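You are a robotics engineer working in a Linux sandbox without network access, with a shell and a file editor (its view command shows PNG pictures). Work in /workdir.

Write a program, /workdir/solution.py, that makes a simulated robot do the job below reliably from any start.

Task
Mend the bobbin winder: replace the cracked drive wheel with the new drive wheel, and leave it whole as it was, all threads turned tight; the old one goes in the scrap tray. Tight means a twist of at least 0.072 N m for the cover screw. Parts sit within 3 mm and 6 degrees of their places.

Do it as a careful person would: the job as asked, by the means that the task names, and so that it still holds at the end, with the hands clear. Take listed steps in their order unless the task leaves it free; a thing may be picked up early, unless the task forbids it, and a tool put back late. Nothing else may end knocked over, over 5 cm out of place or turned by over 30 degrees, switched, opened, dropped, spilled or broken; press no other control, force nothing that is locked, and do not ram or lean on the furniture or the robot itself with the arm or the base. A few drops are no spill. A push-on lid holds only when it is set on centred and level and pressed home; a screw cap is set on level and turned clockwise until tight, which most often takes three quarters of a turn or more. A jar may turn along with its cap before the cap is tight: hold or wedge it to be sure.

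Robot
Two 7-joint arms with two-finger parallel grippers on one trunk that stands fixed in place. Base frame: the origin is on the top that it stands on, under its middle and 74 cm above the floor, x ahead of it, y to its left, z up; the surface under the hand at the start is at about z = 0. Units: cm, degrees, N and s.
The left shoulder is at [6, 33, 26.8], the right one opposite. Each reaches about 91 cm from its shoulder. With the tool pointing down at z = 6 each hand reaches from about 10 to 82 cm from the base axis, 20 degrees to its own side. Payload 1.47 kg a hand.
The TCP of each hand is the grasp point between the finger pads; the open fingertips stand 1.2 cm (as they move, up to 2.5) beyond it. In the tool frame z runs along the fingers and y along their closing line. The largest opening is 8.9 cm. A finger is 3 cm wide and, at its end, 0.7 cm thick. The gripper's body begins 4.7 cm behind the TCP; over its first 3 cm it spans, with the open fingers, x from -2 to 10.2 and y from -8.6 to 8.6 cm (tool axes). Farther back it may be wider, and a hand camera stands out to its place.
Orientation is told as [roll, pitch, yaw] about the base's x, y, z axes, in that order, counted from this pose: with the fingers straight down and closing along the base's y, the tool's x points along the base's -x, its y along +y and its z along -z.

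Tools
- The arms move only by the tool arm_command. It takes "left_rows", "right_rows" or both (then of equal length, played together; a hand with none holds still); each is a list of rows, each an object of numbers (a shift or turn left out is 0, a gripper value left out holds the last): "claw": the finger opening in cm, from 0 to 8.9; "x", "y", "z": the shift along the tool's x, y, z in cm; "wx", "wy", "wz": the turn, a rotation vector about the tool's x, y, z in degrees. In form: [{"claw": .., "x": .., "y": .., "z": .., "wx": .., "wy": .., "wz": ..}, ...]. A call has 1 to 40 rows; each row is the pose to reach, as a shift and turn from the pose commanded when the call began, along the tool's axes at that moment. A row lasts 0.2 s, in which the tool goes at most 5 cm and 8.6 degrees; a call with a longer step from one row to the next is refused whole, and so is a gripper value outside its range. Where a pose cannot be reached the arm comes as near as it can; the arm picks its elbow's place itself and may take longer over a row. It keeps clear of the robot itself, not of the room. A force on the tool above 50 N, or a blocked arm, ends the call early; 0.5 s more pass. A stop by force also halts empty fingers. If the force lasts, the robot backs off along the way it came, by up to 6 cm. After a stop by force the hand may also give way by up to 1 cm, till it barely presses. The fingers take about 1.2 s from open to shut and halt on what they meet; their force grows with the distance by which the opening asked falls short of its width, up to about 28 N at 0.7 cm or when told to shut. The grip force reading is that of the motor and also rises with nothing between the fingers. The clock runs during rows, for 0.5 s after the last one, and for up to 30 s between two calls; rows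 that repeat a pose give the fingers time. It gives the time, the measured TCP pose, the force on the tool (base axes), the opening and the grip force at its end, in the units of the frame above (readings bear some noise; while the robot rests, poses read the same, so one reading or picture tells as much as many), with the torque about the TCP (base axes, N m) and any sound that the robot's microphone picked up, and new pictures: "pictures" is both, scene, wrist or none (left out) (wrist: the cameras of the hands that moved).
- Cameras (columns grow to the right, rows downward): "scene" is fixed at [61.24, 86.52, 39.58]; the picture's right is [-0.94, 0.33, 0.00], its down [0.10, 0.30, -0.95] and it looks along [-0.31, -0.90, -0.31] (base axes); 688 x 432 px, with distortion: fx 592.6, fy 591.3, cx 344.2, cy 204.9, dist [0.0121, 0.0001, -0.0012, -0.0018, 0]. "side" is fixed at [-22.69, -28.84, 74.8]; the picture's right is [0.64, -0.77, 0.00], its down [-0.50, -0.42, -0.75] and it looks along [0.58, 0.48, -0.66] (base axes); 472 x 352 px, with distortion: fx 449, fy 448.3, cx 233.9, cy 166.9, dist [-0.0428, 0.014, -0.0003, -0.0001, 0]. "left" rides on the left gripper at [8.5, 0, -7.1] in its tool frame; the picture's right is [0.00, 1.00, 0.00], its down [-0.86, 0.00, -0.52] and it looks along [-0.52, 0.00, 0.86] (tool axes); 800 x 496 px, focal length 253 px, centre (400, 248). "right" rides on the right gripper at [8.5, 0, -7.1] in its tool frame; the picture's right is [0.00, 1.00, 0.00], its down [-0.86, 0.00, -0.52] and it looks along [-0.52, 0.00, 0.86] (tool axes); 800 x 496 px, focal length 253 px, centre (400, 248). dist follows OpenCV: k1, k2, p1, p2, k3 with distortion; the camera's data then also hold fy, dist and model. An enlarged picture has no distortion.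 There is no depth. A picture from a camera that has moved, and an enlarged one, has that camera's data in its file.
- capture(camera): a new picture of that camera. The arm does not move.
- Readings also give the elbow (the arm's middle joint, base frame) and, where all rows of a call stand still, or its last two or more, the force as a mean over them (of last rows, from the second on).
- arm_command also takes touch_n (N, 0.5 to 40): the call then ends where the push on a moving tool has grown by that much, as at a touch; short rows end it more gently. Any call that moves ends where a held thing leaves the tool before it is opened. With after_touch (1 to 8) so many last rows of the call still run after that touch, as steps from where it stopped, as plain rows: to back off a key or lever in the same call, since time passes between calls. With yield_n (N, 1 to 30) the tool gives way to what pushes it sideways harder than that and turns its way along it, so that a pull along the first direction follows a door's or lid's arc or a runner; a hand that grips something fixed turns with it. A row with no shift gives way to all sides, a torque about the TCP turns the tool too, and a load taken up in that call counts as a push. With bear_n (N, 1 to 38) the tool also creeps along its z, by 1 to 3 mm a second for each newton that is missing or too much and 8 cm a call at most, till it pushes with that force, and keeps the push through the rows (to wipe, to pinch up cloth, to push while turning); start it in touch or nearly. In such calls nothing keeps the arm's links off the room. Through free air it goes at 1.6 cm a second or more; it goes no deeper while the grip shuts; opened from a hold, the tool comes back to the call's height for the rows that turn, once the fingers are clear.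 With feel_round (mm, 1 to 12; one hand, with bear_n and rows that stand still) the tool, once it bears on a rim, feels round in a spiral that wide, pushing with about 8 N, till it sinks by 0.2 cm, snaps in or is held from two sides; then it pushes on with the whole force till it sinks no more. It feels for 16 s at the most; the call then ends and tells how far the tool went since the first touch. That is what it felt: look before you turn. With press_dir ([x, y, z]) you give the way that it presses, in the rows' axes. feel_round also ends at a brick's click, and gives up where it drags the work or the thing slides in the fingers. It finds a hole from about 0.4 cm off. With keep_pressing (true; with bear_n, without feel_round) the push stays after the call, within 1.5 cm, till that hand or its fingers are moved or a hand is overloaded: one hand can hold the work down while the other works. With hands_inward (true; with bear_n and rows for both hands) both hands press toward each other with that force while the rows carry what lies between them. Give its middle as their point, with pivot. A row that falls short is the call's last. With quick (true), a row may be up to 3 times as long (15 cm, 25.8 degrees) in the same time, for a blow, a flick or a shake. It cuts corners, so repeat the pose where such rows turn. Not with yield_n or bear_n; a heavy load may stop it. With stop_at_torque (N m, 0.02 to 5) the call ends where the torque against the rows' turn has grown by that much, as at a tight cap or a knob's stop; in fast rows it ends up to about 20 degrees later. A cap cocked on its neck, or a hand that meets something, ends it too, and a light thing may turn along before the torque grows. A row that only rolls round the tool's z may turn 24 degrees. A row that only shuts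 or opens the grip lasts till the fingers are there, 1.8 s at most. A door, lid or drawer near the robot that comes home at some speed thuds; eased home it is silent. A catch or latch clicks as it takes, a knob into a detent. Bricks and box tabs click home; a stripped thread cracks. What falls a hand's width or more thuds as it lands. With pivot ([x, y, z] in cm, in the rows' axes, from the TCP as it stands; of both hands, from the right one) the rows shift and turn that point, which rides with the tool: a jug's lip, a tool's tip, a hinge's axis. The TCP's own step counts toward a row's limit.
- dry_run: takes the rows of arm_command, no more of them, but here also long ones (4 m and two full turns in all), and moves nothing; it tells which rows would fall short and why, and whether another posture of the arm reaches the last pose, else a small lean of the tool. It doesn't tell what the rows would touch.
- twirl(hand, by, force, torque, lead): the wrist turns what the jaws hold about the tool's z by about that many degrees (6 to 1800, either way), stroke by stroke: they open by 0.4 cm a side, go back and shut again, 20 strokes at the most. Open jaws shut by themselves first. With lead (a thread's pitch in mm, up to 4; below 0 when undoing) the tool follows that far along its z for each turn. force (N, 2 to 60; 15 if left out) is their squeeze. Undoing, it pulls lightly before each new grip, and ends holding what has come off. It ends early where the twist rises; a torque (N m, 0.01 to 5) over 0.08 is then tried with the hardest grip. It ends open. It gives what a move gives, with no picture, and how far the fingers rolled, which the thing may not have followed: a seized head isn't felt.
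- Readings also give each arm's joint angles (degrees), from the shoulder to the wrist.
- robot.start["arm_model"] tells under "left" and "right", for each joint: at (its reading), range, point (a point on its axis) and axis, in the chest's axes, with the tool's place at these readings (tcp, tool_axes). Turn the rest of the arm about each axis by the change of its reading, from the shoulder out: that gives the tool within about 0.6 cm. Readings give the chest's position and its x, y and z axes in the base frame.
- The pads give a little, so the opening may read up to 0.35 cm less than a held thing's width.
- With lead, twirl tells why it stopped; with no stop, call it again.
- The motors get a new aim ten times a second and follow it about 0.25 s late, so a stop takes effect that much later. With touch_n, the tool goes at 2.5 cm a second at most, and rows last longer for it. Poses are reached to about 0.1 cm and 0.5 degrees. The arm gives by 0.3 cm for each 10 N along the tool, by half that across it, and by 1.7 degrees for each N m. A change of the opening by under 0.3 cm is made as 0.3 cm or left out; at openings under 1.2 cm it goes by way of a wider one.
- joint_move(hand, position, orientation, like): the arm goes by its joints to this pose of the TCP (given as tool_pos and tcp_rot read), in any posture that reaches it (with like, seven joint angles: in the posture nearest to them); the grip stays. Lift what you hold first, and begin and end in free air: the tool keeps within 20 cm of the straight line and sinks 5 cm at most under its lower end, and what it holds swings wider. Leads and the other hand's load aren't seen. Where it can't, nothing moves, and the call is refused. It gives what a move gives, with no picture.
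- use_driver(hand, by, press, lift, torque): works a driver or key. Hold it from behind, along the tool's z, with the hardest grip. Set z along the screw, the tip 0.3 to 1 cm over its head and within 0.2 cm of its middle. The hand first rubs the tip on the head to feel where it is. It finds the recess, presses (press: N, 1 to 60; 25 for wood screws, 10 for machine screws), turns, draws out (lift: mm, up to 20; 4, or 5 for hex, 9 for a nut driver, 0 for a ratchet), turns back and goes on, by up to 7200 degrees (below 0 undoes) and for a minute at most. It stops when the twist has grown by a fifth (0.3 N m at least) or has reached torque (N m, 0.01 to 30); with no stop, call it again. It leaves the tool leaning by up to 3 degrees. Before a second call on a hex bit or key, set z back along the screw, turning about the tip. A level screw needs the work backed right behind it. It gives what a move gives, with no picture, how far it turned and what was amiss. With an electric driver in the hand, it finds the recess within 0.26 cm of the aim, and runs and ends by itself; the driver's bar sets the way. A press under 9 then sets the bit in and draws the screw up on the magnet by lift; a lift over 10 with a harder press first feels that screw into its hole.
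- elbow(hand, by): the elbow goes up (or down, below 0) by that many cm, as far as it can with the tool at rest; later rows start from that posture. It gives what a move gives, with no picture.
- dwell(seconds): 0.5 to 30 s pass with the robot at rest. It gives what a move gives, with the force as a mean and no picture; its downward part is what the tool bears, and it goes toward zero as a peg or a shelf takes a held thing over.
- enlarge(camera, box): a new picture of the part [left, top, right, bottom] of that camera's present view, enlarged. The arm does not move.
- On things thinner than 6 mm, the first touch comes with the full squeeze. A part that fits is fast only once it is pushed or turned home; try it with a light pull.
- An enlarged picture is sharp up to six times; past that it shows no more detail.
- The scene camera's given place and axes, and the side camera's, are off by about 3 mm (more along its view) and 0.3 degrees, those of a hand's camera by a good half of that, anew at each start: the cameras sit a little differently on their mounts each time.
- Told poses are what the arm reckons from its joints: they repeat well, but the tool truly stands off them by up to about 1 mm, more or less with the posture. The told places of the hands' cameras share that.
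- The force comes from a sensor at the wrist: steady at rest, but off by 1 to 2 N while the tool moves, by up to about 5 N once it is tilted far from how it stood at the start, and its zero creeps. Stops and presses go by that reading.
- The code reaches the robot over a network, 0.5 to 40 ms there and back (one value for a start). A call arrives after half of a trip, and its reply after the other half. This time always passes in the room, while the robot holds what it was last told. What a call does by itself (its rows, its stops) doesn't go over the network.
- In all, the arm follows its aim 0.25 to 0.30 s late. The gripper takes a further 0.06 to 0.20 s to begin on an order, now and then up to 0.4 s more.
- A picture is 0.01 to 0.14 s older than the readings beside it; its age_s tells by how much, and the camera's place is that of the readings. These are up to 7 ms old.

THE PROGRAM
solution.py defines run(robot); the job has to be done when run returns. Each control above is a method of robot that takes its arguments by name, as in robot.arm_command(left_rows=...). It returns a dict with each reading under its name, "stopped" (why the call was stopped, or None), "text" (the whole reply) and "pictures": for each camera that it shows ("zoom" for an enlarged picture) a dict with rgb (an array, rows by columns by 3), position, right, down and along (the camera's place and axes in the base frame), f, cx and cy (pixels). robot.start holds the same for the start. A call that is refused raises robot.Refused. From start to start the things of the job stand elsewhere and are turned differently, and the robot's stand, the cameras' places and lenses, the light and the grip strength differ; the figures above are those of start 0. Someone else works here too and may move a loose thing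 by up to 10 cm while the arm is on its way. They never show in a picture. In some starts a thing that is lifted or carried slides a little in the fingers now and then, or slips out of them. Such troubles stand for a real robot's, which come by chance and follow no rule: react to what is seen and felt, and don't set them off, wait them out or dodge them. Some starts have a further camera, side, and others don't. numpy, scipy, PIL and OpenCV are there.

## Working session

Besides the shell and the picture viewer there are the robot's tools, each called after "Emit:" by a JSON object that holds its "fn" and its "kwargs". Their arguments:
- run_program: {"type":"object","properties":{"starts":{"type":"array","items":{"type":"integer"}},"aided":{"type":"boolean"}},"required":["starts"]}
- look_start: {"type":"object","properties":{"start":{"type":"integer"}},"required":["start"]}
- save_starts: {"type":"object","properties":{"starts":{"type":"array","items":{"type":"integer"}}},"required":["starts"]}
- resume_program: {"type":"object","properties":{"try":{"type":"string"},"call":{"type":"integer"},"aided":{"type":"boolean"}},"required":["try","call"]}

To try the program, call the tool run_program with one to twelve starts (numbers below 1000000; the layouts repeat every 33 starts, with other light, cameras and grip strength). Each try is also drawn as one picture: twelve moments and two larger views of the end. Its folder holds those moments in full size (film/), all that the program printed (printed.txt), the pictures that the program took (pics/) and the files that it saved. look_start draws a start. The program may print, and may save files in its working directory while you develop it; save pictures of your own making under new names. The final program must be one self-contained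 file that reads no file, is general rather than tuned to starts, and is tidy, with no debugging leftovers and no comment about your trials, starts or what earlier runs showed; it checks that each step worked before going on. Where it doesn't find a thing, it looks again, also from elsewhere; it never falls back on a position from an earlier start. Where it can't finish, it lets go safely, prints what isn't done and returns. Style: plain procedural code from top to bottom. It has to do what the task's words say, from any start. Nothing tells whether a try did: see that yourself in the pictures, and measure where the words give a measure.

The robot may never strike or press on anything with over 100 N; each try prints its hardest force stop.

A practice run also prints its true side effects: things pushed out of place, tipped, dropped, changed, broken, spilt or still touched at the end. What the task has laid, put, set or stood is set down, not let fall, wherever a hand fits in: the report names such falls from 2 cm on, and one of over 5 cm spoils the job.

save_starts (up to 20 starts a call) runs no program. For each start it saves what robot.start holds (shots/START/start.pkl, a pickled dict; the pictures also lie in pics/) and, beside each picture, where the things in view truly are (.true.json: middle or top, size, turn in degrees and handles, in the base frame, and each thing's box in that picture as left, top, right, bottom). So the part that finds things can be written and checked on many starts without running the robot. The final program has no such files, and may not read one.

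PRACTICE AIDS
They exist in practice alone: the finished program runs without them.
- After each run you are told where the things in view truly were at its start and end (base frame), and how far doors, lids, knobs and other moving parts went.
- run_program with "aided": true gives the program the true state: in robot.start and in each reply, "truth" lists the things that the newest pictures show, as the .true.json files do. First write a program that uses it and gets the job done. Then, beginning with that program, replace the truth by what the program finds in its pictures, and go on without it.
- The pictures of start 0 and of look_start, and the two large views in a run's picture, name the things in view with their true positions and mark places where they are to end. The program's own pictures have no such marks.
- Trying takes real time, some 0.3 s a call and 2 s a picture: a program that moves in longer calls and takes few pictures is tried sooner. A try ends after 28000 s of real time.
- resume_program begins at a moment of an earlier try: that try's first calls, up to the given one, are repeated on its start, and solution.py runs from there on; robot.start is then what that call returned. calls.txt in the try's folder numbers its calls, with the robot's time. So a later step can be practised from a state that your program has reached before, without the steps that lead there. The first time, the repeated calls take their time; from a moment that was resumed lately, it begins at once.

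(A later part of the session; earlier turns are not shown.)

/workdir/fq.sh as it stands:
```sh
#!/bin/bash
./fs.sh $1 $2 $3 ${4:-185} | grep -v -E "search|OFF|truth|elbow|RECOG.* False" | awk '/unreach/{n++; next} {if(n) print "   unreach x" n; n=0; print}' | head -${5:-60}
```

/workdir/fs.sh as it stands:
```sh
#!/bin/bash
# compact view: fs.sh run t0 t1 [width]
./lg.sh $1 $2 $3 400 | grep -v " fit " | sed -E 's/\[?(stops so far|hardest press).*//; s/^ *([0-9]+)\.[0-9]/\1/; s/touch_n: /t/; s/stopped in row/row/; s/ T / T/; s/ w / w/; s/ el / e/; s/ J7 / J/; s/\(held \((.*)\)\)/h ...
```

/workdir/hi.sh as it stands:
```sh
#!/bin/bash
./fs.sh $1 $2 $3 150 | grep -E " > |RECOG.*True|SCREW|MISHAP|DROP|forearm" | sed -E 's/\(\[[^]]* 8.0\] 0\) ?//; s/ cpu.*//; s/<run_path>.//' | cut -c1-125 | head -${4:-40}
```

Emit:
{"fn": "run_program", "kwargs": {"starts": [138,141,142,145,147,148,152,153,155,156,157,158]}}

```text
start 138: the program ran to its end; ended at 770 s after 564 calls; force stops 0; side effects: none; picture: runs/080_start138/film.png
truly, at the start (base frame, cm): bobbin winder middle [31.5, -20.8, 5.5], turned -6.0 degrees; new drive wheel middle [36.5, -39.7, 1.1], turned -48.0 degrees; wheel cover middle [28.5, -20.5, 6.9], turned -6.0 degrees; bobbin middle [28.5, -20.5, 10.0], turned -6.0 degrees; cover screw middle [24.1, -20.0, 8.0], turned -6.0 degrees; cover screw middle [32.9, -21.0, 8.0], turned -6.0 degrees; bobbin collar middle [28.5, -20.5, 9.0], turned -6.0 degrees; scrap top [31.4, 3.1, 0.4], turned -20.0 degrees; leaflet middle [58.2, 4.4, 13.3], turned -38.0 degrees; cross screwdriver middle [59.7, -30.0, 7.8], turned -39.0 degrees; scrap tray middle [31.4, 3.1, 1.1], turned -20.0 degrees
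truly, at the end (base frame, cm): bobbin winder middle [31.5, -20.8, 5.5], turned -6.0 degrees; new drive wheel middle [28.5, -20.5, 6.9], turned -8.0 degrees; wheel cover middle [28.4, -20.5, 6.9], turned -6.0 degrees; bobbin middle [28.5, -20.5, 10.0], turned 6.0 degrees; cover screw middle [24.1, -20.0, 8.0], turned 55.0 degrees; cover screw middle [32.9, -21.0, 8.0], turned 92.0 degrees; bobbin collar middle [28.5, -20.5, 9.0], turned 52.0 degrees; cracked drive wheel middle [31.3, 3.3, 1.5], turned 37.0 degrees; scrap top [31.4, 3.2, 0.4], turned -20.0 degrees; scrap tray middle [31.4, 3.2, 1.1], turned -20.0 degrees; cross screwdriver middle [59.6, -29.9, 7.8], turned -39.0 degrees; leaflet middle [58.2, 4.4, 13.3], turned -38.0 degrees
The bobbin winder is mended.
t 770.4 cpu 70

start 141: the program ran to its end; ended at 756 s after 582 calls; force stops 0; side effects: none; picture: runs/080_start141/film.png
truly, at the start (base frame, cm): bobbin winder middle [20.2, -21.0, 5.5], turned -74.0 degrees; new drive wheel middle [32.8, -12.4, 1.1], turned 27.0 degrees; wheel cover middle [19.3, -18.1, 6.9], turned -74.0 degrees; bobbin middle [19.3, -18.1, 10.0], turned -74.0 degrees; cover screw middle [18.1, -13.9, 8.0], turned -74.0 degrees; cover screw middle [20.5, -22.3, 8.0], turned -74.0 degrees; bobbin collar middle [19.3, -18.1, 9.0], turned -74.0 degrees; scrap top [28.2, 1.5, 0.4], turned 137.0 degrees; leaflet middle [57.4, -1.3, 13.3], turned -49.0 degrees; cross screwdriver middle [52.0, -28.2, 7.8], turned -45.0 degrees; scrap tray middle [28.2, 1.5, 1.1], turned 137.0 degrees
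truly, at the end (base frame, cm): bobbin winder middle [20.1, -21.1, 5.5], turned -74.0 degrees; new drive wheel middle [19.3, -18.3, 6.9], turned 68.0 degrees; wheel cover middle [19.1, -18.2, 6.9], turned -74.0 degrees; bobbin middle [19.2, -18.2, 10.0], turned -62.0 degrees; cover screw middle [18.0, -14.0, 8.0], turned -35.0 degrees; cover screw middle [20.5, -22.5, 8.0], turned 15.0 degrees; bobbin collar middle [19.2, -18.2, 9.0], turned 65.0 degrees; cracked drive wheel middle [28.5, 1.4, 1.5], turned -97.0 degrees; scrap top [28.2, 1.6, 0.4], turned 137.0 degrees; scrap tray middle [28.2, 1.6, 1.1], turned 137.0 degrees; cross screwdriver middle [52.0, -28.3, 7.8], turned -45.0 degrees; leaflet middle [57.4, -1.3, 13.3], turned -49.0 degrees
The bobbin winder is mended.
t 756.1 cpu 33

start 142: the program ran to its end; ended at 510 s after 955 calls; force stops 0; side effects: none; picture: runs/080_start142/film.png
truly, at the start (base frame, cm): bobbin winder middle [17.1, -19.7, 5.5], turned -49.0 degrees; new drive wheel middle [42.1, -38.2, 1.1], turned -156.0 degrees; wheel cover middle [15.1, -17.5, 6.9], turned -49.0 degrees; bobbin middle [15.1, -17.5, 10.0], turned -49.0 degrees; cover screw middle [12.2, -14.2, 8.0], turned -49.0 degrees; cover screw middle [18.0, -20.8, 8.0], turned -49.0 degrees; bobbin collar middle [15.1, -17.5, 9.0], turned -49.0 degrees; scrap top [24.1, -5.8, 0.4], turned -30.0 degrees; leaflet middle [50.7, 2.9, 13.3], turned -59.0 degrees; cross screwdriver middle [54.9, -30.6, 7.8], turned -40.0 degrees; scrap tray middle [24.1, -5.8, 1.1], turned -30.0 degrees
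truly, at the end (base frame, cm): bobbin winder middle [17.1, -19.7, 5.5], turned -49.0 degrees; new drive wheel middle [42.1, -38.2, 1.1], turned -156.0 degrees; wheel cover middle [30.1, -46.4, 1.5], turned 159.0 degrees; bobbin middle [35.1, -16.5, 0.6], turned -88.0 degrees; cover screw middle [52.2, -28.3, 4.1], turned 108.0 degrees; cover screw middle [50.4, -26.8, 4.1], turned 103.0 degrees; bobbin collar middle [33.1, -31.5, 0.5], turned 18.0 degrees; cracked drive wheel middle [24.3, -5.9, 1.5], turned -95.0 degrees; scrap top [24.2, -5.7, 0.4], turned -30.0 degrees; scrap tray middle [24.2, -5.7, 1.1], turned -30.0 degrees; leaflet middle [50.7, 2.9, 13.3], turned -59.0 degrees
Trying again: the hand cannot get at the new wheel.
  t 396.7 step 8
Trying again: the hand cannot get at the new wheel.
  t 415.7 step 8
Trying again: the hand cannot get at the new wheel.
  t 435.3 step 8
Trying again: the hand cannot get at the new wheel.
  t 455.3 step 8
Trying again: the hand cannot get at the new wheel.
  t 473.1 step 8
Stopped: the hand cannot get at the new wheel. Not done: fit the new wheel; put the cover on; put the second screw in; put the first screw in; run the first screw in; run the second screw in; tighten the first screw; tighten the second screw; put the screwdriver back; put the collar on; press the collar home; put the bobbin on.
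t 510.2 cpu 122

start 145: the program ran to its end; ended at 781 s after 585 calls; force stops 0; side effects: none; picture: runs/080_start145/film.png
truly, at the start (base frame, cm): bobbin winder middle [22.1, -15.9, 5.5], turned -83.0 degrees; new drive wheel middle [-0.2, -18.2, 1.1], turned -47.0 degrees; wheel cover middle [21.7, -12.9, 6.9], turned -83.0 degrees; bobbin middle [21.7, -12.9, 10.0], turned -83.0 degrees; cover screw middle [21.2, -8.5, 8.0], turned -83.0 degrees; cover screw middle [22.3, -17.3, 8.0], turned -83.0 degrees; bobbin collar middle [21.8, -12.9, 9.0], turned -83.0 degrees; scrap top [13.0, 2.7, 0.4], turned -66.0 degrees; cross screwdriver middle [25.2, -40.6, 7.8], turned -85.0 degrees; leaflet middle [45.0, -25.6, 13.3], turned -96.0 degrees; scrap tray middle [13.0, 2.7, 1.1], turned -66.0 degrees
truly, at the end (base frame, cm): bobbin winder middle [22.1, -16.0, 5.5], turned -83.0 degrees; new drive wheel middle [21.8, -13.1, 6.9], turned -93.0 degrees; wheel cover middle [21.9, -13.0, 6.9], turned -84.0 degrees; bobbin middle [21.8, -13.1, 10.0], turned -66.0 degrees; cover screw middle [21.3, -8.7, 8.0], turned -25.0 degrees; cover screw middle [22.3, -17.4, 8.0], turned 6.0 degrees; bobbin collar middle [21.8, -13.1, 9.0], turned 0.0 degrees; cracked drive wheel middle [12.8, 2.6, 1.5], turned -75.0 degrees; scrap top [13.0, 2.7, 0.4], turned -66.0 degrees; leaflet middle [45.0, -25.6, 13.3], turned -96.0 degrees; scrap tray middle [13.0, 2.7, 1.1], turned -66.0 degrees; cross screwdriver middle [24.9, -40.6, 7.8], turned -85.0 degrees
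The bobbin winder is mended.
t 781.2 cpu 33

start 147: the program ran to its end; ended at 370 s after 319 calls; force stops 0; side effects: none; picture: runs/080_start147/film.png
truly, at the start (base frame, cm): bobbin winder middle [24.1, -23.5, 5.5], turned 11.0 degrees; new drive wheel middle [29.3, -44.9, 1.1], turned 14.0 degrees; wheel cover middle [21.2, -24.1, 6.9], turned 11.0 degrees; bobbin middle [21.2, -24.1, 10.0], turned 11.0 degrees; cover screw middle [16.9, -24.9, 8.0], turned 11.0 degrees; cover screw middle [25.5, -23.2, 8.0], turned 11.0 degrees; bobbin collar middle [21.2, -24.0, 9.0], turned 11.0 degrees; scrap top [9.3, -11.3, 0.4], turned -47.0 degrees; leaflet middle [44.3, 7.7, 13.3], turned -54.0 degrees; cross screwdriver middle [52.9, -29.9, 7.8], turned -38.0 degrees; scrap tray middle [9.3, -11.3, 1.1], turned -47.0 degrees
truly, at the end (base frame, cm): bobbin winder middle [24.1, -23.5, 5.5], turned 11.0 degrees; new drive wheel middle [29.3, -44.9, 1.1], turned 14.0 degrees; wheel cover middle [21.2, -24.1, 7.0], turned 11.0 degrees; bobbin middle [24.2, -8.1, 0.6], turned 37.0 degrees; cover screw middle [16.9, -24.9, 8.0], turned 11.0 degrees; cover screw middle [48.1, -26.2, 4.1], turned 164.0 degrees; bobbin collar middle [38.2, -36.0, 0.5], turned 143.0 degrees; scrap top [9.3, -11.3, 0.4], turned -47.0 degrees; cross screwdriver middle [53.1, -30.0, 7.8], turned -44.0 degrees; leaflet middle [44.3, 7.7, 13.3], turned -54.0 degrees
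Trying again: the hand cannot get at the winder.
  t 228.4 step 5
Trying again: the hand cannot get at the winder.
  t 244.7 step 5
Trying again: the hand cannot get at the winder.
  t 269.3 step 5
Trying again: the hand cannot get at the winder.
  t 296.6 step 5
Trying again: the hand cannot get at the winder.
  t 324.2 step 5
Stopped: the hand cannot get at the winder. Not done: take the second screw out; take the cover off; lay the cracked wheel in the scrap tray; fit the new wheel; put the cover on; put the second screw in; put the first screw in; run the first screw in; run the second screw in; tighten the first screw; tighten the second screw; put the screwdriver back; put the collar on; press the collar home; put the bobbin on.
t 369.9 cpu 42

start 148: the program ran to its end; ended at 730 s after 567 calls; force stops 0; side effects: none; picture: runs/080_start148/film.png
truly, at the start (base frame, cm): bobbin winder middle [20.0, -18.9, 5.5], turned -92.0 degrees; new drive wheel middle [35.0, -32.3, 1.1], turned 44.0 degrees; wheel cover middle [20.1, -15.9, 6.9], turned -92.0 degrees; bobbin middle [20.1, -15.9, 10.0], turned -92.0 degrees; cover screw middle [20.3, -11.5, 8.0], turned -92.0 degrees; cover screw middle [19.9, -20.3, 8.0], turned -92.0 degrees; bobbin collar middle [20.1, -15.9, 9.0], turned -92.0 degrees; scrap top [26.7, 8.9, 0.4], turned -70.0 degrees; cross screwdriver middle [50.2, -32.8, 7.8], turned -51.0 degrees; leaflet middle [54.6, -9.0, 13.3], turned -42.0 degrees; scrap tray middle [26.7, 8.9, 1.1], turned -70.0 degrees
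truly, at the end (base frame, cm): bobbin winder middle [20.0, -19.0, 5.5], turned -92.0 degrees; new drive wheel middle [20.2, -16.0, 6.9], turned 107.0 degrees; wheel cover middle [20.2, -16.1, 6.9], turned -94.0 degrees; bobbin middle [20.2, -15.9, 10.0], turned -85.0 degrees; cover screw middle [20.3, -11.6, 8.0], turned -26.0 degrees; cover screw middle [20.0, -20.4, 8.0], turned -43.0 degrees; bobbin collar middle [20.2, -16.0, 9.0], turned 66.0 degrees; cracked drive wheel middle [26.9, 8.9, 1.5], turned -97.0 degrees; scrap top [26.7, 8.9, 0.4], turned -70.0 degrees; scrap tray middle [26.7, 8.9, 1.1], turned -70.0 degrees; cross screwdriver middle [50.2, -32.8, 7.8], turned -51.0 degrees; leaflet middle [54.6, -9.0, 13.3], turned -42.0 degrees
The bobbin winder is mended.
t 729.6 cpu 35

start 152: the program ran to its end; ended at 1133 s after 1310 calls; force stops 0; side effects: none; picture: runs/080_start152/film.png
truly, at the start (base frame, cm): bobbin winder middle [14.0, 6.9, 5.5], turned -82.0 degrees; new drive wheel middle [18.9, -16.9, 1.1], turned 166.0 degrees; wheel cover middle [13.6, 9.9, 6.9], turned -82.0 degrees; bobbin middle [13.6, 9.9, 10.0], turned -82.0 degrees; bobbin collar middle [13.6, 9.9, 9.0], turned -82.0 degrees; scrap top [29.3, 24.6, 0.4], turned -81.0 degrees; leaflet middle [55.3, -1.8, 13.3], turned -74.0 degrees; cross screwdriver middle [38.2, -24.0, 7.8], turned -85.0 degrees
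truly, at the end (base frame, cm): bobbin winder middle [14.0, 6.9, 5.5], turned -82.0 degrees; new drive wheel middle [18.9, -16.9, 1.1], turned 166.0 degrees; wheel cover middle [13.6, 9.9, 6.9], turned -82.0 degrees; bobbin middle [28.5, 9.8, 0.6], turned -102.0 degrees; bobbin collar middle [30.6, -1.2, 1.4], turned -130.0 degrees; scrap top [29.3, 24.6, 0.4], turned -81.0 degrees; cross screwdriver middle [38.2, -24.0, 7.8], turned -85.0 degrees; leaflet middle [55.3, -1.8, 13.3], turned -74.0 degrees; scrap tray middle [29.3, 24.6, 1.1], turned -81.0 degrees
Trying again: the collar slipped out of the fingers.
  t 82.9 step 3
Trying again: cannot get a good hold of the collar.
  t 296.6 step 3
Trying again: cannot get a good hold of the collar.
  t 508.1 step 3
Trying again: cannot get a good hold of the collar.
  t 707.9 step 3
Trying again: cannot get a good hold of the collar.
  t 917.9 step 3
Stopped: cannot get a good hold of the collar. Not done: pull the collar off; take the first screw out; take the second screw out; take the cover off; lay the cracked wheel in the scrap tray; fit the new wheel; put the cover on; put the second screw in; put the first screw in; run the first screw in; run the second screw in; tighten the first screw; tighten the second screw; put the screwdriver back; put the collar on; press the collar home; put the bobbin on.
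t 1132.6 cpu 176

start 153: the program ran to its end; ended at 836 s after 661 calls; force stops 0; side effects: none; picture: runs/080_start153/film.png
truly, at the start (base frame, cm): bobbin winder middle [25.3, -22.8, 5.5], turned -128.0 degrees; new drive wheel middle [13.9, -39.6, 1.1], turned 129.0 degrees; wheel cover middle [27.1, -20.4, 6.9], turned -128.0 degrees; bobbin middle [27.1, -20.4, 10.0], turned -128.0 degrees; cover screw middle [29.8, -16.9, 8.0], turned -128.0 degrees; cover screw middle [24.4, -23.9, 8.0], turned -128.0 degrees; bobbin collar middle [27.1, -20.4, 9.0], turned -128.0 degrees; scrap top [20.7, 0.0, 0.4], turned -59.0 degrees; cross screwdriver middle [24.1, -46.7, 7.8], turned -91.0 degrees; leaflet middle [50.2, -20.3, 13.3], turned -99.0 degrees; scrap tray middle [20.7, 0.0, 1.1], turned -59.0 degrees
truly, at the end (base frame, cm): bobbin winder middle [25.1, -22.9, 5.5], turned -128.0 degrees; new drive wheel middle [26.9, -20.5, 6.9], turned -148.0 degrees; wheel cover middle [26.9, -20.5, 6.9], turned -129.0 degrees; bobbin middle [26.9, -20.5, 10.0], turned -113.0 degrees; cover screw middle [29.6, -17.0, 8.0], turned -84.0 degrees; cover screw middle [24.2, -24.0, 8.0], turned -149.0 degrees; bobbin collar middle [26.9, -20.5, 9.0], turned -5.0 degrees; cracked drive wheel middle [20.6, 0.0, 1.5], turned -96.0 degrees; scrap top [20.7, 0.0, 0.4], turned -59.0 degrees; leaflet middle [50.2, -20.3, 13.3], turned -99.0 degrees; cross screwdriver middle [24.0, -46.6, 7.8], turned -91.0 degrees; scrap tray middle [20.7, 0.0, 1.1], turned -59.0 degrees
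Trying again: the first screw does not come free.
  t 196.7 step 4
Trying again: the new wheel slipped out of the fingers.
  t 415.6 step 8
The bobbin winder is mended.
t 836.2 cpu 42

start 155: the program ran to its end; ended at 736 s after 563 calls; force stops 0; side effects: none; picture: runs/080_start155/film.png
truly, at the start (base frame, cm): bobbin winder middle [32.5, -20.4, 5.5], turned -15.0 degrees; new drive wheel middle [30.4, -39.7, 1.1], turned 95.0 degrees; wheel cover middle [29.6, -19.6, 6.9], turned -15.0 degrees; bobbin middle [29.6, -19.6, 10.0], turned -15.0 degrees; cover screw middle [25.3, -18.5, 8.0], turned -15.0 degrees; cover screw middle [33.8, -20.8, 8.0], turned -15.0 degrees; bobbin collar middle [29.6, -19.6, 9.0], turned -15.0 degrees; scrap top [15.1, -3.6, 0.4], turned -82.0 degrees; cross screwdriver middle [51.9, -35.7, 7.8], turned -46.0 degrees; leaflet middle [50.1, 0.1, 13.3], turned -50.0 degrees; scrap tray middle [15.1, -3.6, 1.1], turned -82.0 degrees
truly, at the end (base frame, cm): bobbin winder middle [32.4, -20.5, 5.5], turned -14.0 degrees; new drive wheel middle [29.6, -19.7, 6.9], turned 125.0 degrees; wheel cover middle [29.4, -19.8, 6.9], turned -14.0 degrees; bobbin middle [29.5, -19.7, 10.0], turned -11.0 degrees; cover screw middle [25.3, -18.6, 8.0], turned 20.0 degrees; cover screw middle [33.8, -20.8, 8.0], turned 22.0 degrees; bobbin collar middle [29.5, -19.7, 9.0], turned 42.0 degrees; cracked drive wheel middle [15.1, -3.7, 1.5], turned 36.0 degrees; scrap top [15.1, -3.6, 0.4], turned -82.0 degrees; cross screwdriver middle [52.0, -35.7, 7.8], turned -42.0 degrees; leaflet middle [50.1, 0.1, 13.3], turned -50.0 degrees; scrap tray middle [15.1, -3.6, 1.1], turned -82.0 degrees
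The bobbin winder is mended.
t 736.4 cpu 32

start 156: the program ran to its end; ended at 757 s after 562 calls; force stops 0; side effects: none; picture: runs/080_start156/film.png
truly, at the start (base frame, cm): bobbin winder middle [13.3, -5.5, 5.5], turned -84.0 degrees; new drive wheel middle [26.8, -42.0, 1.1], turned 6.0 degrees; wheel cover middle [13.0, -2.5, 6.9], turned -84.0 degrees; bobbin middle [13.0, -2.5, 10.0], turned -84.0 degrees; cover screw middle [12.5, 1.9, 8.0], turned -84.0 degrees; cover screw middle [13.4, -6.9, 8.0], turned -84.0 degrees; bobbin collar middle [13.0, -2.5, 9.0], turned -84.0 degrees; scrap top [36.6, -8.8, 0.4], turned -161.0 degrees; cross screwdriver middle [37.9, -42.7, 7.8], turned -84.0 degrees; leaflet middle [61.0, -12.9, 13.3], turned -94.0 degrees; scrap tray middle [36.6, -8.8, 1.1], turned -161.0 degrees
truly, at the end (base frame, cm): bobbin winder middle [13.3, -5.5, 5.5], turned -84.0 degrees; new drive wheel middle [13.0, -2.5, 6.9], turned 118.0 degrees; wheel cover middle [13.1, -2.6, 6.9], turned -84.0 degrees; bobbin middle [13.0, -2.5, 10.0], turned -88.0 degrees; cover screw middle [12.5, 1.9, 8.0], turned 15.0 degrees; cover screw middle [13.4, -6.9, 8.0], turned -43.0 degrees; bobbin collar middle [13.0, -2.5, 9.0], turned 113.0 degrees; cracked drive wheel middle [36.5, -8.9, 1.5], turned -116.0 degrees; scrap top [36.6, -8.8, 0.4], turned -161.0 degrees; scrap tray middle [36.6, -8.8, 1.1], turned -161.0 degrees
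The bobbin winder is mended.
t 757.0 cpu 34

start 157: the program ran to its end; ended at 748 s after 572 calls; force stops 0; side effects: none; picture: runs/080_start157/film.png
truly, at the start (base frame, cm): bobbin winder middle [26.2, -22.7, 5.5], turned -91.0 degrees; new drive wheel middle [40.9, -39.8, 1.1], turned -127.0 degrees; wheel cover middle [26.3, -19.7, 6.9], turned -91.0 degrees; bobbin middle [26.3, -19.7, 10.0], turned -91.0 degrees; cover screw middle [26.4, -15.3, 8.0], turned -91.0 degrees; cover screw middle [26.2, -24.1, 8.0], turned -91.0 degrees; bobbin collar middle [26.3, -19.7, 9.0], turned -91.0 degrees; scrap top [15.2, -1.9, 0.4], turned -12.0 degrees; leaflet middle [50.7, -9.6, 13.3], turned -50.0 degrees; cross screwdriver middle [51.1, -30.9, 7.8], turned -42.0 degrees; scrap tray middle [15.2, -1.9, 1.1], turned -12.0 degrees
truly, at the end (base frame, cm): bobbin winder middle [26.3, -22.8, 5.5], turned -91.0 degrees; new drive wheel middle [26.4, -19.8, 6.9], turned -64.0 degrees; wheel cover middle [26.4, -19.7, 6.9], turned -92.0 degrees; bobbin middle [26.4, -19.8, 10.0], turned -81.0 degrees; cover screw middle [26.5, -15.4, 8.0], turned -47.0 degrees; cover screw middle [26.2, -24.2, 8.0], turned -18.0 degrees; bobbin collar middle [26.3, -19.8, 9.0], turned 15.0 degrees; cracked drive wheel middle [15.2, -1.8, 1.5], turned -77.0 degrees; scrap top [15.2, -1.9, 0.4], turned -12.0 degrees; leaflet middle [50.7, -9.6, 13.3], turned -50.0 degrees; cross screwdriver middle [51.0, -31.3, 7.8], turned -32.0 degrees; scrap tray middle [15.2, -1.9, 1.1], turned -12.0 degrees
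The bobbin winder is mended.
t 747.8 cpu 35

start 158: the program ran to its end; ended at 767 s after 563 calls; force stops 0; side effects: none; picture: runs/080_start158/film.png
truly, at the start (base frame, cm): bobbin winder middle [31.2, -15.1, 5.5], turned -64.0 degrees; new drive wheel middle [14.4, -12.4, 1.1], turned 126.0 degrees; wheel cover middle [29.8, -12.5, 6.9], turned -64.0 degrees; bobbin middle [29.8, -12.5, 10.0], turned -64.0 degrees; cover screw middle [27.9, -8.5, 8.0], turned -64.0 degrees; cover screw middle [31.8, -16.4, 8.0], turned -64.0 degrees; bobbin collar middle [29.8, -12.5, 9.0], turned -64.0 degrees; scrap top [17.3, 8.5, 0.4], turned -52.0 degrees; cross screwdriver middle [30.3, -42.5, 7.8], turned -84.0 degrees; leaflet middle [53.1, -9.2, 13.3], turned -83.0 degrees
truly, at the end (base frame, cm): bobbin winder middle [31.1, -15.2, 5.5], turned -64.0 degrees; new drive wheel middle [29.8, -12.4, 6.9], turned 158.0 degrees; wheel cover middle [29.8, -12.5, 6.9], turned -64.0 degrees; bobbin middle [29.8, -12.5, 10.0], turned -73.0 degrees; cover screw middle [27.9, -8.5, 8.0], turned -20.0 degrees; cover screw middle [31.7, -16.4, 8.0], turned 4.0 degrees; bobbin collar middle [29.8, -12.5, 9.0], turned 18.0 degrees; cracked drive wheel middle [17.3, 8.5, 1.5], turned -76.0 degrees; scrap top [17.3, 8.6, 0.4], turned -52.0 degrees; leaflet middle [53.1, -9.2, 13.3], turned -83.0 degrees; cross screwdriver middle [30.3, -42.5, 7.8], turned -80.0 degrees; scrap tray middle [17.3, 8.6, 1.1], turned -52.0 degrees
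The bobbin winder is mended.
t 767.1 cpu 66
```

```bash
cd /workdir; ./fq.sh 080_start142 372 420 190 40; grep unreach runs/080_start142/log.txt | sed -n '1,400p' | awk '$1>380' | cut -c1-200 | head -8
```

```text
373 #248 r 1 [30.18 -46.42 3.17] [0.0 0.1 159.8] F [0.3 0.2 0.4] T0.0 w8.04 e53 J29 
374 #249 r 2 [30.11 -46.37 9.6] [0.0 0.3 159.8] F [0.3 0.4 0.6] T0.0 w8.04 e50 J27 
374 #250 STEP old wheel scrap ()
374 #250 > take old wheel 
377 #253 r 12 Q [15.16 -17.41 17.42] [0.2 0.2 -73.0] F [0.4 0.4 0.5] T0.01 w3.44 e41 J-24 
378 #255 measured winder True [15.22 -17.42 0.03] -48.6 [4.9 4.9] []
380 #257 r 3 Q [15.17 -17.49 13.64] [-0.1 0.1 -73.4] F [0.5 0.3 1.0] T0.01 w3.44 e44 J-41 
381 #260 r 1 [15.19 -17.42 11.08] [-0.1 0.0 -73.4] F [0.0 0.0 0.8] T0.01 w3.44 e45 J-41 
383 #261 r 4 {t5} [15.22 -17.47 9.48] [-0.1 0.1 -73.4] F [-0.1 0.2 0.6] T0.01 w3.44 e44 J-29 
384 #262 r 1 [15.22 -17.47 9.45] [-0.1 0.1 -73.9] F [0.2 -0.1 0.7] T0.01 w1.68 e44 J-29 
388 #263 r 16 {t12} [15.22 -17.45 15.87] [-0.1 0.1 -73.8] F [0.5 0.0 0.2] T0.0 w1.68 e42 J-28 h[15.22 -17.41 12.28] 
390 #266 r 7 Q [23.88 -5.88 17.99] [0.2 -0.3 -120.0] F [0.3 -0.1 0.0] T0.01 w1.68 e55 J7 h[23.92 -5.89 14.4 ] 
391 #269 r 2 Q [24.31 -5.92 6.2] [0.0 0.1 -119.9] F [0.1 0.0 0.7] T0.0 w1.68 e56 J2 h[24.35 -5.9  2.61] 
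394 #271 r 11 {t3} [24.27 -5.95 4.06] [0.0 0.1 -119.9] F [0.1 -0.1 1.1] T0.01 w1.68 e56 J-1 h[24.31 -5.93 0.47] row 11 TOUCH 
395 #272 r 1 [24.27 -5.95 4.06] [0.0 0.1 -119.9] F [0.3 0.2 0.6] T0.01 w3.39 e56 J-1 
396 #273 r 2 [24.25 -5.99 9.51] [0.0 0.2 -119.9] F [0.2 0.3 0.6] T0.0 w3.39 e56 J4 
396 #274 STEP new wheel seat ()
396 #274 > take new wheel 
   unreach x76
396 #350 > drag new wheel 
   unreach x33
396 #383 MISHAP <run_path>.Cramped: the hand cannot get at the new wheel
412 #386 r 1 [24.26 -5.99 9.6] [0.0 0.1 -119.9] F [-0.1 -0.1 0.5] T0.0 w6.41 e56 J4 
414 #387 r 2 {t10} [24.27 -5.97 14.58] [0.0 0.2 -119.9] F [-0.1 0.2 0.7] T0.0 w6.41 e56 J5 
415 #388 > take new wheel 
   unreach x76
415 #464 > drag new wheel 
   unreach x33
415 #497 MISHAP <run_path>.Cramped: the hand cannot get at the new wheel
 396.7 #275       unreachable [('r', 13)] [ 10.85 -35.53   3.98] -208 (row 12: the arm would meet the robot's body; short by 1.1 cm and 0.0 degrees; no clear po
 396.7 #276       unreachable [('r', 13)] [ 10.87 -35.5    3.98] -200 (row 12: the arm would meet the robot's body; short by 1.3 cm and 0.0 degrees; no clear po
 396.7 #277       unreachable [('r', 14)] [ 10.83 -35.57   3.98] -216 (row 13: the arm would meet the robot's body; short by 1.2 cm and 0.0 degrees; no clear po
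 396.7 #278       unreachable [('r', 13)] [ 10.88 -35.46   3.98] -192 (row 12: the arm would meet the robot's body; short by 1.5 cm and 0.0 degrees; no clear po
 396.7 #279       unreachable [('r', 14)] [ 10.81 -35.6    3.98] -224 (row 13: the arm would meet the robot's body; short by 1.4 cm and 0.0 degrees; no clear po
 396.7 #280       unreachable [('r', 12)] [ 10.89 -35.42   3.98] -184 (row 11: the arm would meet the robot's body; short by 1.8 cm and 0.0 degrees; no clear po
 396.7 #281       unreachable [('r', 14)] [ 10.78 -35.63   3.98] -232 (row 13: the arm would meet the robot's body; short by 1.6 cm and 0.0 degrees; no clear po
 396.7 #282       unreachable [('r', 12)] [ 10.89 -35.38   3.98] -176 (row 11: the arm would meet the robot's body; short by 2.1 cm and 0.0 degrees; no clear po
```

```bash
cd /workdir && ./fq.sh 080_start147 205 250 190 40; grep unreach runs/080_start147/log.txt | awk '$1>215' | cut -c1-200 | head -5
```

```text
205 #132 r 8 Q [25.58 -23.29 12.42] [0.1 -0.1 -160.0] F [-0.1 0.1 0.8] T0.0 w1.96 e49 J22 
206 #133 r 1 [25.58 -23.29 12.42] [0.1 -0.1 -160.0] F [0.0 -0.2 0.5] T0.0 w0.0 e49 J22 
209 #134 r 17 {t3} [25.64 -23.26 11.74] [0.1 -0.1 -160.0] F [-0.5 -0.3 1.2] T0.0 w0.0 e50 J21 row 10 TOUCH 
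209 #135 r 1 [25.56 -23.31 14.69] [0.1 0.0 -160.0] F [-0.3 -0.3 0.5] T-0.01 w0.0 e48 J21 
209 #135 HEAD 9.31
209 #135 > take s1 
211 #138 r 1 Q [27.03 -22.51 17.62] [0.0 -12.7 -154.4] F [-0.3 -0.2 0.2] T0.0 w2.0 e53 J13 
211 #139 measured winder True [21.2 -24.08 0.05] 10.8 [9.25 8.81] []
212 #141 r 1 Q [26.41 -22.85 14.8] [-0.2 -13.2 -154.3] F [-0.2 0.0 0.8] T0.0 w2.0 e53 J13 
213 #143 r 1 [25.93 -23.15 12.35] [-0.1 -13.2 -154.3] F [-0.3 0.2 0.9] T0.01 w2.0 e54 J13 
214 #144 r 3 {t5} [25.72 -23.14 11.25] [-0.1 -13.2 -154.3] F [-0.2 0.2 0.7] T0.0 w2.0 e54 J13 
215 #145 r 1 [25.73 -23.13 11.25] [-0.1 -12.9 -154.3] F [-0.3 0.1 0.6] T0.0 w0.87 e54 J14 
218 #146 r 12 {t12} [25.74 -23.14 15.84] [-0.1 -12.9 -154.3] F [-0.1 0.1 0.3] T0.0 w0.87 e53 J14 h[25.54 -23.28 13.89] 
220 #147 r 6 [27.35 -22.34 23.61] [-0.1 -12.9 -154.3] F [-0.3 0.2 0.2] T0.0 w0.87 e53 J14 h[27.15 -22.48 21.66] 
220 #147 > insert s1 stand (-6 0 4.9) 13
222 #150 r 5 Q [48.22 -24.53 13.67] [-0.2 -12.9 -90.0] F [-0.4 -0.1 1.0] T0.01 w0.87 e56 J-65 h[48.26 -24.77 11.72] 
222 #151 measured stand True [52.82 -30.02 0.01] -38.4 [1.96 8.81] []
223 #153 r 1 Q [48.07 -25.61 10.06] [-0.1 -12.8 -90.1] F [-0.2 0.0 0.3] T0.01 w0.87 e55 J-68 h[48.11 -25.85 8.11] 
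223 #154 SCREW 16 0.93 0.93 13 [-0.06 -0.05 -0.02] [48.06 -25.9 7.34] 
223 #155 r 1 [48.18 -26.03 8.09] [-0.1 -12.8 -90.1] F [-0.1 0.0 0.8] T0.0 w0.87 e55 J-70 h[48.17 -26.32 6.17] 
226 #156 r 8 {t4} [48.13 -25.94 6.81] [-0.1 -12.9 -90.1] F [-0.1 0.0 1.4] T0.0 w0.87 e54 J-71 h[48.12 -26.24 4.89] row 8 TOUCH 
226 #157 SCREW 17 0.91 0.91 12 [-0.02 0.03 -0.01] [48.14 -26.27 4.1 ] 
227 #158 r 1 [48.13 -25.93 6.84] [-0.1 -12.8 -90.1] F [-0.6 0.1 1.5] T0.02 w2.0 e54 J-71 
228 #159 r 2 [48.18 -24.82 11.98] [0.0 -12.8 -90.1] F [0.3 0.0 0.8] T-0.01 w2.0 e56 J-66 
228 #160 STEP s2 stow ()
228 #160 MISHAP <run_path>.Cramped: the hand cannot get at the winder
229 #163 r 1 [48.18 -24.79 11.96] [-0.1 -12.8 -90.1] F [-0.2 0.0 0.6] T0.01 w4.99 e56 J-66 
232 #164 r 2 {t10} [48.17 -24.8 17.04] [-0.1 -12.8 -90.1] F [-0.2 0.2 0.4] T0.0 w4.99 e56 J-64 
233 #165 > take driver 
235 #169 r 9 Q [53.06 -29.76 20.79] [1.1 -0.2 141.7] F [-0.6 -0.2 0.0] T-0.02 w4.99 e56 J41 
235 #170 measured stand True [52.76 -29.98 0.01] -38.3 [4.9 8.81] []
236 #172 r 1 Q [53.08 -29.6 20.57] [1.2 -0.2 141.8] F [-0.1 0.1 0.3] T0.0 w4.99 e56 J41 
237 #174 r 1 [53.06 -29.77 17.99] [1.5 0.2 141.8] F [-0.5 0.2 0.3] T0.0 w4.99 e56 J40 
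240 #175 r 11 {t5} [52.95 -29.82 12.84] [1.4 0.2 141.9] F [0.0 0.0 0.5] T0.0 w4.99 e55 J36 
241 #176 r 1 [52.95 -29.74 12.85] [1.1 -0.1 141.9] F [-0.3 0.6 0.4] T0.0 w2.6 e55 J35 
244 #177 r 12 {t12} [52.94 -29.76 17.52] [1.1 -0.1 141.9] F [-0.3 0.2 -0.2] T0.0 w2.6 e56 J39 h[52.76 -30.02 5.18] 
244 #177 MISHAP <run_path>.Cramped: the hand cannot get at the winder
247 #180 r 2 {t10} [52.91 -29.85 22.51] [1.1 -0.1 141.9] F [-0.2 -0.1 -0.4] T0.0 w2.6 e56 J42 h[52.73 -30.11 10.17] 
248 #181 > seat driver 0
249 #184 r 1 Q [52.72 -29.94 20.33] [-0.2 0.1 141.9] F [-0.2 0.1 0.3] T0.0 w2.6 e56 J41 h[52.75 -30.  7.99] 
```

```bash
cd /workdir && ./hi.sh 080_start152 60 300 30
```

```text
82 #76 MISHAP Mishap: the collar slipped out of the fingers
91 #85 > take collar 
91 #88 RECOG 14 collar [43.2 -3.6 0. ] True [43.38 -4.7 1.51] 90 []
97 #92 RECOG 15 collar [43.37 -4.69 -0. ] True [43.45 -4.77 1.51] 90 []
105 #99 > park collar 90
111 #106 > take collar 
111 #108 RECOG 17 collar [31.04 -1.63 0. ] True [30.51 -1.14 1.51] 90 []
114 #112 RECOG 18 collar [30.49 -1.15 -0. ] True [30.5 -1.14 1.51] 90 []
122 #119 > park collar 90
128 #126 > take collar 
128 #128 RECOG 20 collar [30.1 -0.91 0. ] True [30.5 -1.15 1.5 ] 90 []
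133 #132 RECOG 21 collar [30.51 -1.16 -0.01] True [30.5 -1.16 1.5 ] 90 []
140 #139 > park collar 90
146 #146 > take collar 
146 #148 RECOG 23 collar [31.14 -1.68 0. ] True [30.5 -1.24 1.5 ] 90 []
150 #152 RECOG 24 collar [30.49 -1.22 -0.01] True [30.51 -1.22 1.5 ] 90 []
158 #159 > park collar 90
164 #166 > take collar 
164 #168 RECOG 26 collar [30.02 -0.85 0. ] True [30.5 -1.16 1.5 ] 90 []
168 #172 RECOG 27 collar [30.51 -1.18 -0.01] True [30.5 -1.18 1.5 ] 90 []
176 #179 > park collar 90
182 #186 > take collar 
182 #188 RECOG 29 collar [31.09 -1.72 0. ] True [30.46 -1.23 1.5 ] 90 []
184 #192 RECOG 30 collar [30.47 -1.24 -0.01] True [30.53 -1.26 1.5 ] 90 []
192 #199 > park collar 90
197 #206 > take collar 
197 #208 RECOG 32 collar [31.21 -1.55 0. ] True [30.61 -1.13 1.51] 90 []
202 #212 RECOG 33 collar [30.6 -1.12 -0. ] True [30.57 -1.12 1.5 ] 90 []
209 #219 > park collar 90
215 #226 > take collar 
```

```bash
cd /workdir && grep -E "search|wheel" runs/080_start142/log.txt | head -12 | cut -c1-150; grep -E "search" runs/080_start147/log.txt | head -12 | cut -c1-150; ./fq.sh 080_start152 70 125 170 40; cat off2.py pk.py
```

```text
   6.6 #9   search winder 001_wide 0.45 [ 15.45 -17.53   0.  ] -48
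   6.6 #9   search winder 002_wide 0.43 [ 15.45 -17.53   0.  ] -48
   6.6 #9   search tray 001_wide 0.86 [23.94 -5.94  0.  ] 150
   6.6 #9   search tray 002_wide 0.72 [24.31 -5.57  0.  ] 150
   6.6 #9   search stand 001_wide 0.0 [44.38 18.96  0.  ] -40
   6.6 #9   search stand 002_wide 0.55 [ 55.05 -30.57   0.  ] -40
   6.6 #9   search new wheel 001_wide 0.21 [ 10.6 -35.4   0. ] 0
   6.6 #9   search new wheel 002_wide 0.12 [11.4 34.   0. ] 0
   6.6 #9   search leaflet 004_wide 0.47 [42. -1.  0.] -60
  16.9 #16   fit 005_winder [0. 0. 0.] {'winder': 0.33, 'body': 0.23, 'old wheel': 0.0, 'cover': 0.39, 'collar': 0.77, 'bobbin': 0.49, 'first screw': 
  16.9 #16   fit 005_winder [0.5 0.  0. ] {'winder': 0.0, 'body': 0.16, 'old wheel': 0.0, 'cover': 0.11, 'collar': 0.15, 'bobbin': 0.16, 'first screw'
  16.9 #16   fit 005_winder [-0.5  0.   0. ] {'winder': 0.33, 'body': 0.23, 'old wheel': 0.0, 'cover': 0.33, 'collar': 0.74, 'bobbin': 0.52, 'first sc
   6.5 #9   search winder 001_wide 0.29 [ 21.72 -23.18   0.  ] 12
   6.5 #9   search winder 002_wide 0.53 [ 21.72 -24.43   0.  ] 16
   6.5 #9   search tray 001_wide 0.74 [  9.16 -11.11   0.  ] 132
   6.5 #9   search tray 002_wide 0.22 [  9.16 -11.85   0.  ] 132
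   6.5 #9   search stand 001_wide 0.0 [34.86 24.29  0.  ] -40
   6.5 #9   search stand 002_wide 0.55 [ 52.76 -30.19   0.  ] -40
   6.5 #9   search new wheel 001_wide 0.2 [  7.2 -27.    0. ] 0
   6.5 #9   search new wheel 002_wide 0.27 [ 29.2 -45.    0. ] 0
   6.5 #9   search leaflet 004_wide 0.49 [37.  2.  0.] -51
70 #66 r 2 Q [13.45 9.85 15.05] [-0.3 0.0 59.6] F [-0.4 -0.2 0.4] T0.0 w4.85 e56 J-159 
70 #68 r 1 [13.49 9.87 12.57] [-0.1 0.0 59.5] F [0.0 -0.1 -0.2] T0.01 w4.85 e56 J-158 
72 #69 r 3 {t5} [13.48 9.86 11.21] [-0.1 -0.1 59.5] F [-0.2 0.0 0.3] T0.01 w4.85 e56 J-158 
73 #70 r 1 [13.51 9.84 11.23] [-0.1 -0.1 59.5] F [0.8 -0.9 0.5] T0.03 w2.88 e56 J-158 
77 #71 r 16 [13.48 9.82 15.08] [-0.1 -0.1 59.5] F [-0.2 0.2 0.0] T0.01 w2.85 e56 J-160 h[13.51 9.82 12.45] [heard: pop]
78 #72 r 2 [13.55 9.8 21.06] [-0.1 -0.1 59.5] F [-0.2 -0.1 0.2] T0.0 w2.85 e56 J-162 h[13.58 9.8  18.43] 
78 #73 l 1 [15.5 14.39 13.01] [-0.3 -45.9 -130.1] F [-0.2 0.1 0.0] T0.02 w0.0 e53 J40 h[13.62 9.82 18.4 ] 
79 #74 l 2 [20.62 20.5 16.15] [-0.1 -45.3 -130.2] F [-0.4 -0.1 0.1] T0.03 w0.0 e54 J35 h[13.6  9.82 18.41] 
82 #76 r 13 Q [39.61 -19.18 27.62] [-0.2 11.6 -150.2] F [-0.4 -0.1 -0.1] T-0.01 w0.0 e54 J-15 h[40.05 -18.89 25.04] row 13 the held thing left the tool; the commanded pos
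82 #76 MISHAP <run_path>.Mishap: the collar slipped out of the fingers
84 #79 r 1 [39.65 -19.2 27.63] [-0.1 11.5 -150.1] F [-0.5 -0.2 0.5] T-0.01 w3.0 e54 J-15 
85 #80 r 1 {t10} [39.65 -19.2 27.63] [-0.1 11.5 -150.1] F [-0.5 -0.1 0.6] T-0.01 w3.0 e54 J-15 
87 #83 r 3 Q [41.99 -33.09 27.88] [-0.4 12.0 179.7] F [0.1 0.1 0.3] T0.01 w3.0 e54 J-2 
91 #85 l 12 Q [44.29 54.82 41.76] [-0.3 11.8 -150.3] F [-0.6 -0.1 0.2] T-0.01 w0.0 e56 J4 
91 #85 > take collar 
91 #86 STRAYS 012_wide collar 10 [34.74 -25.21 0. ] [43.2 -3.6 0. ] [38.02 -16.48 3.98] [42.63 7.73 0. ] cpu 1.9
91 #88 RECOG 14 collar [43.2 -3.6 0. ] True [43.38 -4.7 1.51] 90 [] cpu 0.7
97 #91 r 10 Q [43.39 -4.64 9.03] [0.2 0.0 17.5] F [-0.6 0.5 0.3] T0.0 w4.8 e54 J-159 
97 #92 RECOG 15 collar [43.37 -4.69 -0. ] True [43.45 -4.77 1.51] 90 [] cpu 0.7
98 #94 r 1 Q [43.42 -4.81 8.51] [0.2 0.1 16.8] F [-0.4 0.1 0.2] T0.0 w4.8 e54 J-158 
99 #96 r 1 [43.44 -4.79 6.08] [0.1 0.0 16.8] F [0.1 0.2 0.4] T0.0 w4.8 e54 J-158 
101 #97 r 8 {t5} [43.42 -4.77 2.58] [0.0 0.0 16.8] F [-0.6 -0.1 0.3] T0.01 w4.8 e52 J-156 
103 #98 r 1 [43.4 -4.77 2.56] [0.0 0.0 16.4] F [-0.6 -0.2 0.7] T0.01 w0.93 e52 J-156 
105 #99 r 6 {t12} [43.41 -4.75 4.79] [0.0 0.0 16.4] F [-0.6 -0.2 0.1] T0.0 w0.93 e53 J-156 h[43.33 -4.32 3.74] 
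105 #99 > park collar 90
106 #102 r 3 Q [30.41 -1.14 4.73] [0.1 -0.3 -40.0] F [-0.5 -0.2 0.2] T0.0 w0.88 e55 J-86 h[30.73 -0.84 3.68] 
109 #104 r 11 {t3} [30.49 -1.11 2.54] [0.1 -0.3 -40.0] F [0.0 0.2 1.1] T0.01 w0.88 e55 J-85 h[30.81 -0.81 1.49] row 11 TOUCH 
110 #105 r 1 [30.49 -1.11 2.53] [0.1 -0.3 -40.0] F [-0.1 0.3 0.6] T0.02 w4.75 e55 J-85 
111 #106 r 2 [30.49 -1.09 7.82] [0.0 0.1 -40.0] F [-0.4 0.4 0.3] T0.0 w4.75 e56 J-87 
111 #106 > take collar 
111 #107 STRAYS 016_wide collar 3 [31.04 -1.63 0. ] [41.86 10.8 0. ] [38.04 -19.7 3.98] cpu 0.9
111 #108 RECOG 17 collar [31.04 -1.63 0. ] True [30.51 -1.14 1.51] 90 [] cpu 0.7
114 #111 r 5 Q [30.6 -1.15 9.08] [0.0 0.0 -129.9] F [0.0 -0.4 0.3] T0.01 w4.75 e56 J2 
114 #112 RECOG 18 collar [30.49 -1.15 -0. ] True [30.5 -1.14 1.51] 90 [] cpu 0.7
116 #114 r 1 Q [30.49 -1.11 8.54] [0.0 0.0 -129.7] F [-0.3 -0.3 0.5] T0.01 w4.75 e56 J2 
116 #116 r 1 [30.58 -1.14 6.06] [0.0 0.0 -129.7] F [0.0 0.0 0.5] T0.0 w4.75 e56 J3 
119 #117 r 8 {t5} [30.53 -1.16 2.53] [0.0 0.0 -129.7] F [-0.1 0.2 0.3] T0.01 w4.75 e55 J5 
120 #118 r 1 [30.52 -1.18 2.51] [0.0 0.0 -129.7] F [-0.2 0.2 0.5] T0.0 w2.95 e55 J5 
122 #119 r 6 {t12} [30.44 -1.15 4.74] [0.0 0.0 -129.7] F [0.0 0.1 0.6] T-0.01 w2.95 e55 J4 h[30.71 -0.76 3.74] 
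122 #119 > park collar 90
"""offline helpers for the dev layer's pkl files"""
import pickle, cv2, numpy as np, importlib.util, os, sys, glob
src=''.join(open(f'/workdir/src/p{i}.py').read() for i in (1,2,3,4))
import types; S=types.ModuleType('S'); exec(compile(src,'S','exec'),S.__dict__)
np.set_printoptions(precision=2, suppress=True, linewidth=200)
def load(f):
    p=pickle.load(open(f,'rb')); p['rgb']=cv2.imdecode(p['png'],1)
    S.where.clear(); S.where.update(p['where']); S.mount[:]=p['mount']; S.now.update(p['state'])
    return p
def overlay(p,names,changes=(),scale=1):
    im=cv2.resize(p['rgb'][...,::-1].copy(),None,fx=scale,fy=scale,interpolation=cv2.INTER_CUBIC)
    cam=S.camera(p); names=[n for n in names if n in S.SHAPE]
    if names:
        pts,_,_=S.outlines(names,cam['eye'],changes)
        solids=[s for n in S.where if n in S.SHAPE for s in S.SHAPE[n](*S.pose_of(n,changes))]
        ok=S.visible(solids+p['fingers'],pts,cam)
        for x,y in S.project(cam,pts[ok]): cv2.circle(im,(int(round((x+.5)*scale-.5)),int(round((y+.5)*scale-.5))),1,(255,0,255),-1)
    return im
def truth(p,key): return [t for t in p.get('truth') or [] if key in t['name'] and 'centre' in t]
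def sheet(ims,out,cols=2,w=640):
    ims=[cv2.resize(i,(w,int(i.shape[0]*w/i.shape[1])),interpolation=cv2.INTER_AREA) for i in ims]
    h=max(i.shape[0] for i in ims); ims=[cv2.copyMakeBorder(i,0,h-i.shape[0],0,0,0) for i in ims]
    while len(ims)%cols: ims.append(0*ims[0])
    cv2.imwrite(out,np.vstack([np.hstack(ims[i:i+cols]) for i in range(0,len(ims),cols)]))
import sys,pickle,cv2,numpy as np
ims=[]
for f in sys.argv[1:]:
    p=pickle.load(open('/workdir/runs/'+f+'.pkl','rb')); im=cv2.imdecode(p['png'],1)[...,::-1].copy()
    cv2.putText(im,f,(5,20),0,.6,(0,0,255),2); ims.append(im)
    print(f,[(t['name'][-6:],t['centre'],t['yaw'],t['tilt']) for t in p.get('truth') or [] if t['name'] in('cover screw','wheel cover')])
if len(ims)>1 and len(ims)%2: ims.append(0*ims[0])
out=ims[0] if len(ims)==1 else np.vstack([np.hstack(ims[i:i+2]) for i in range(0,len(ims),2)])
cv2.imwrite('/tmp/v.png',out)
```

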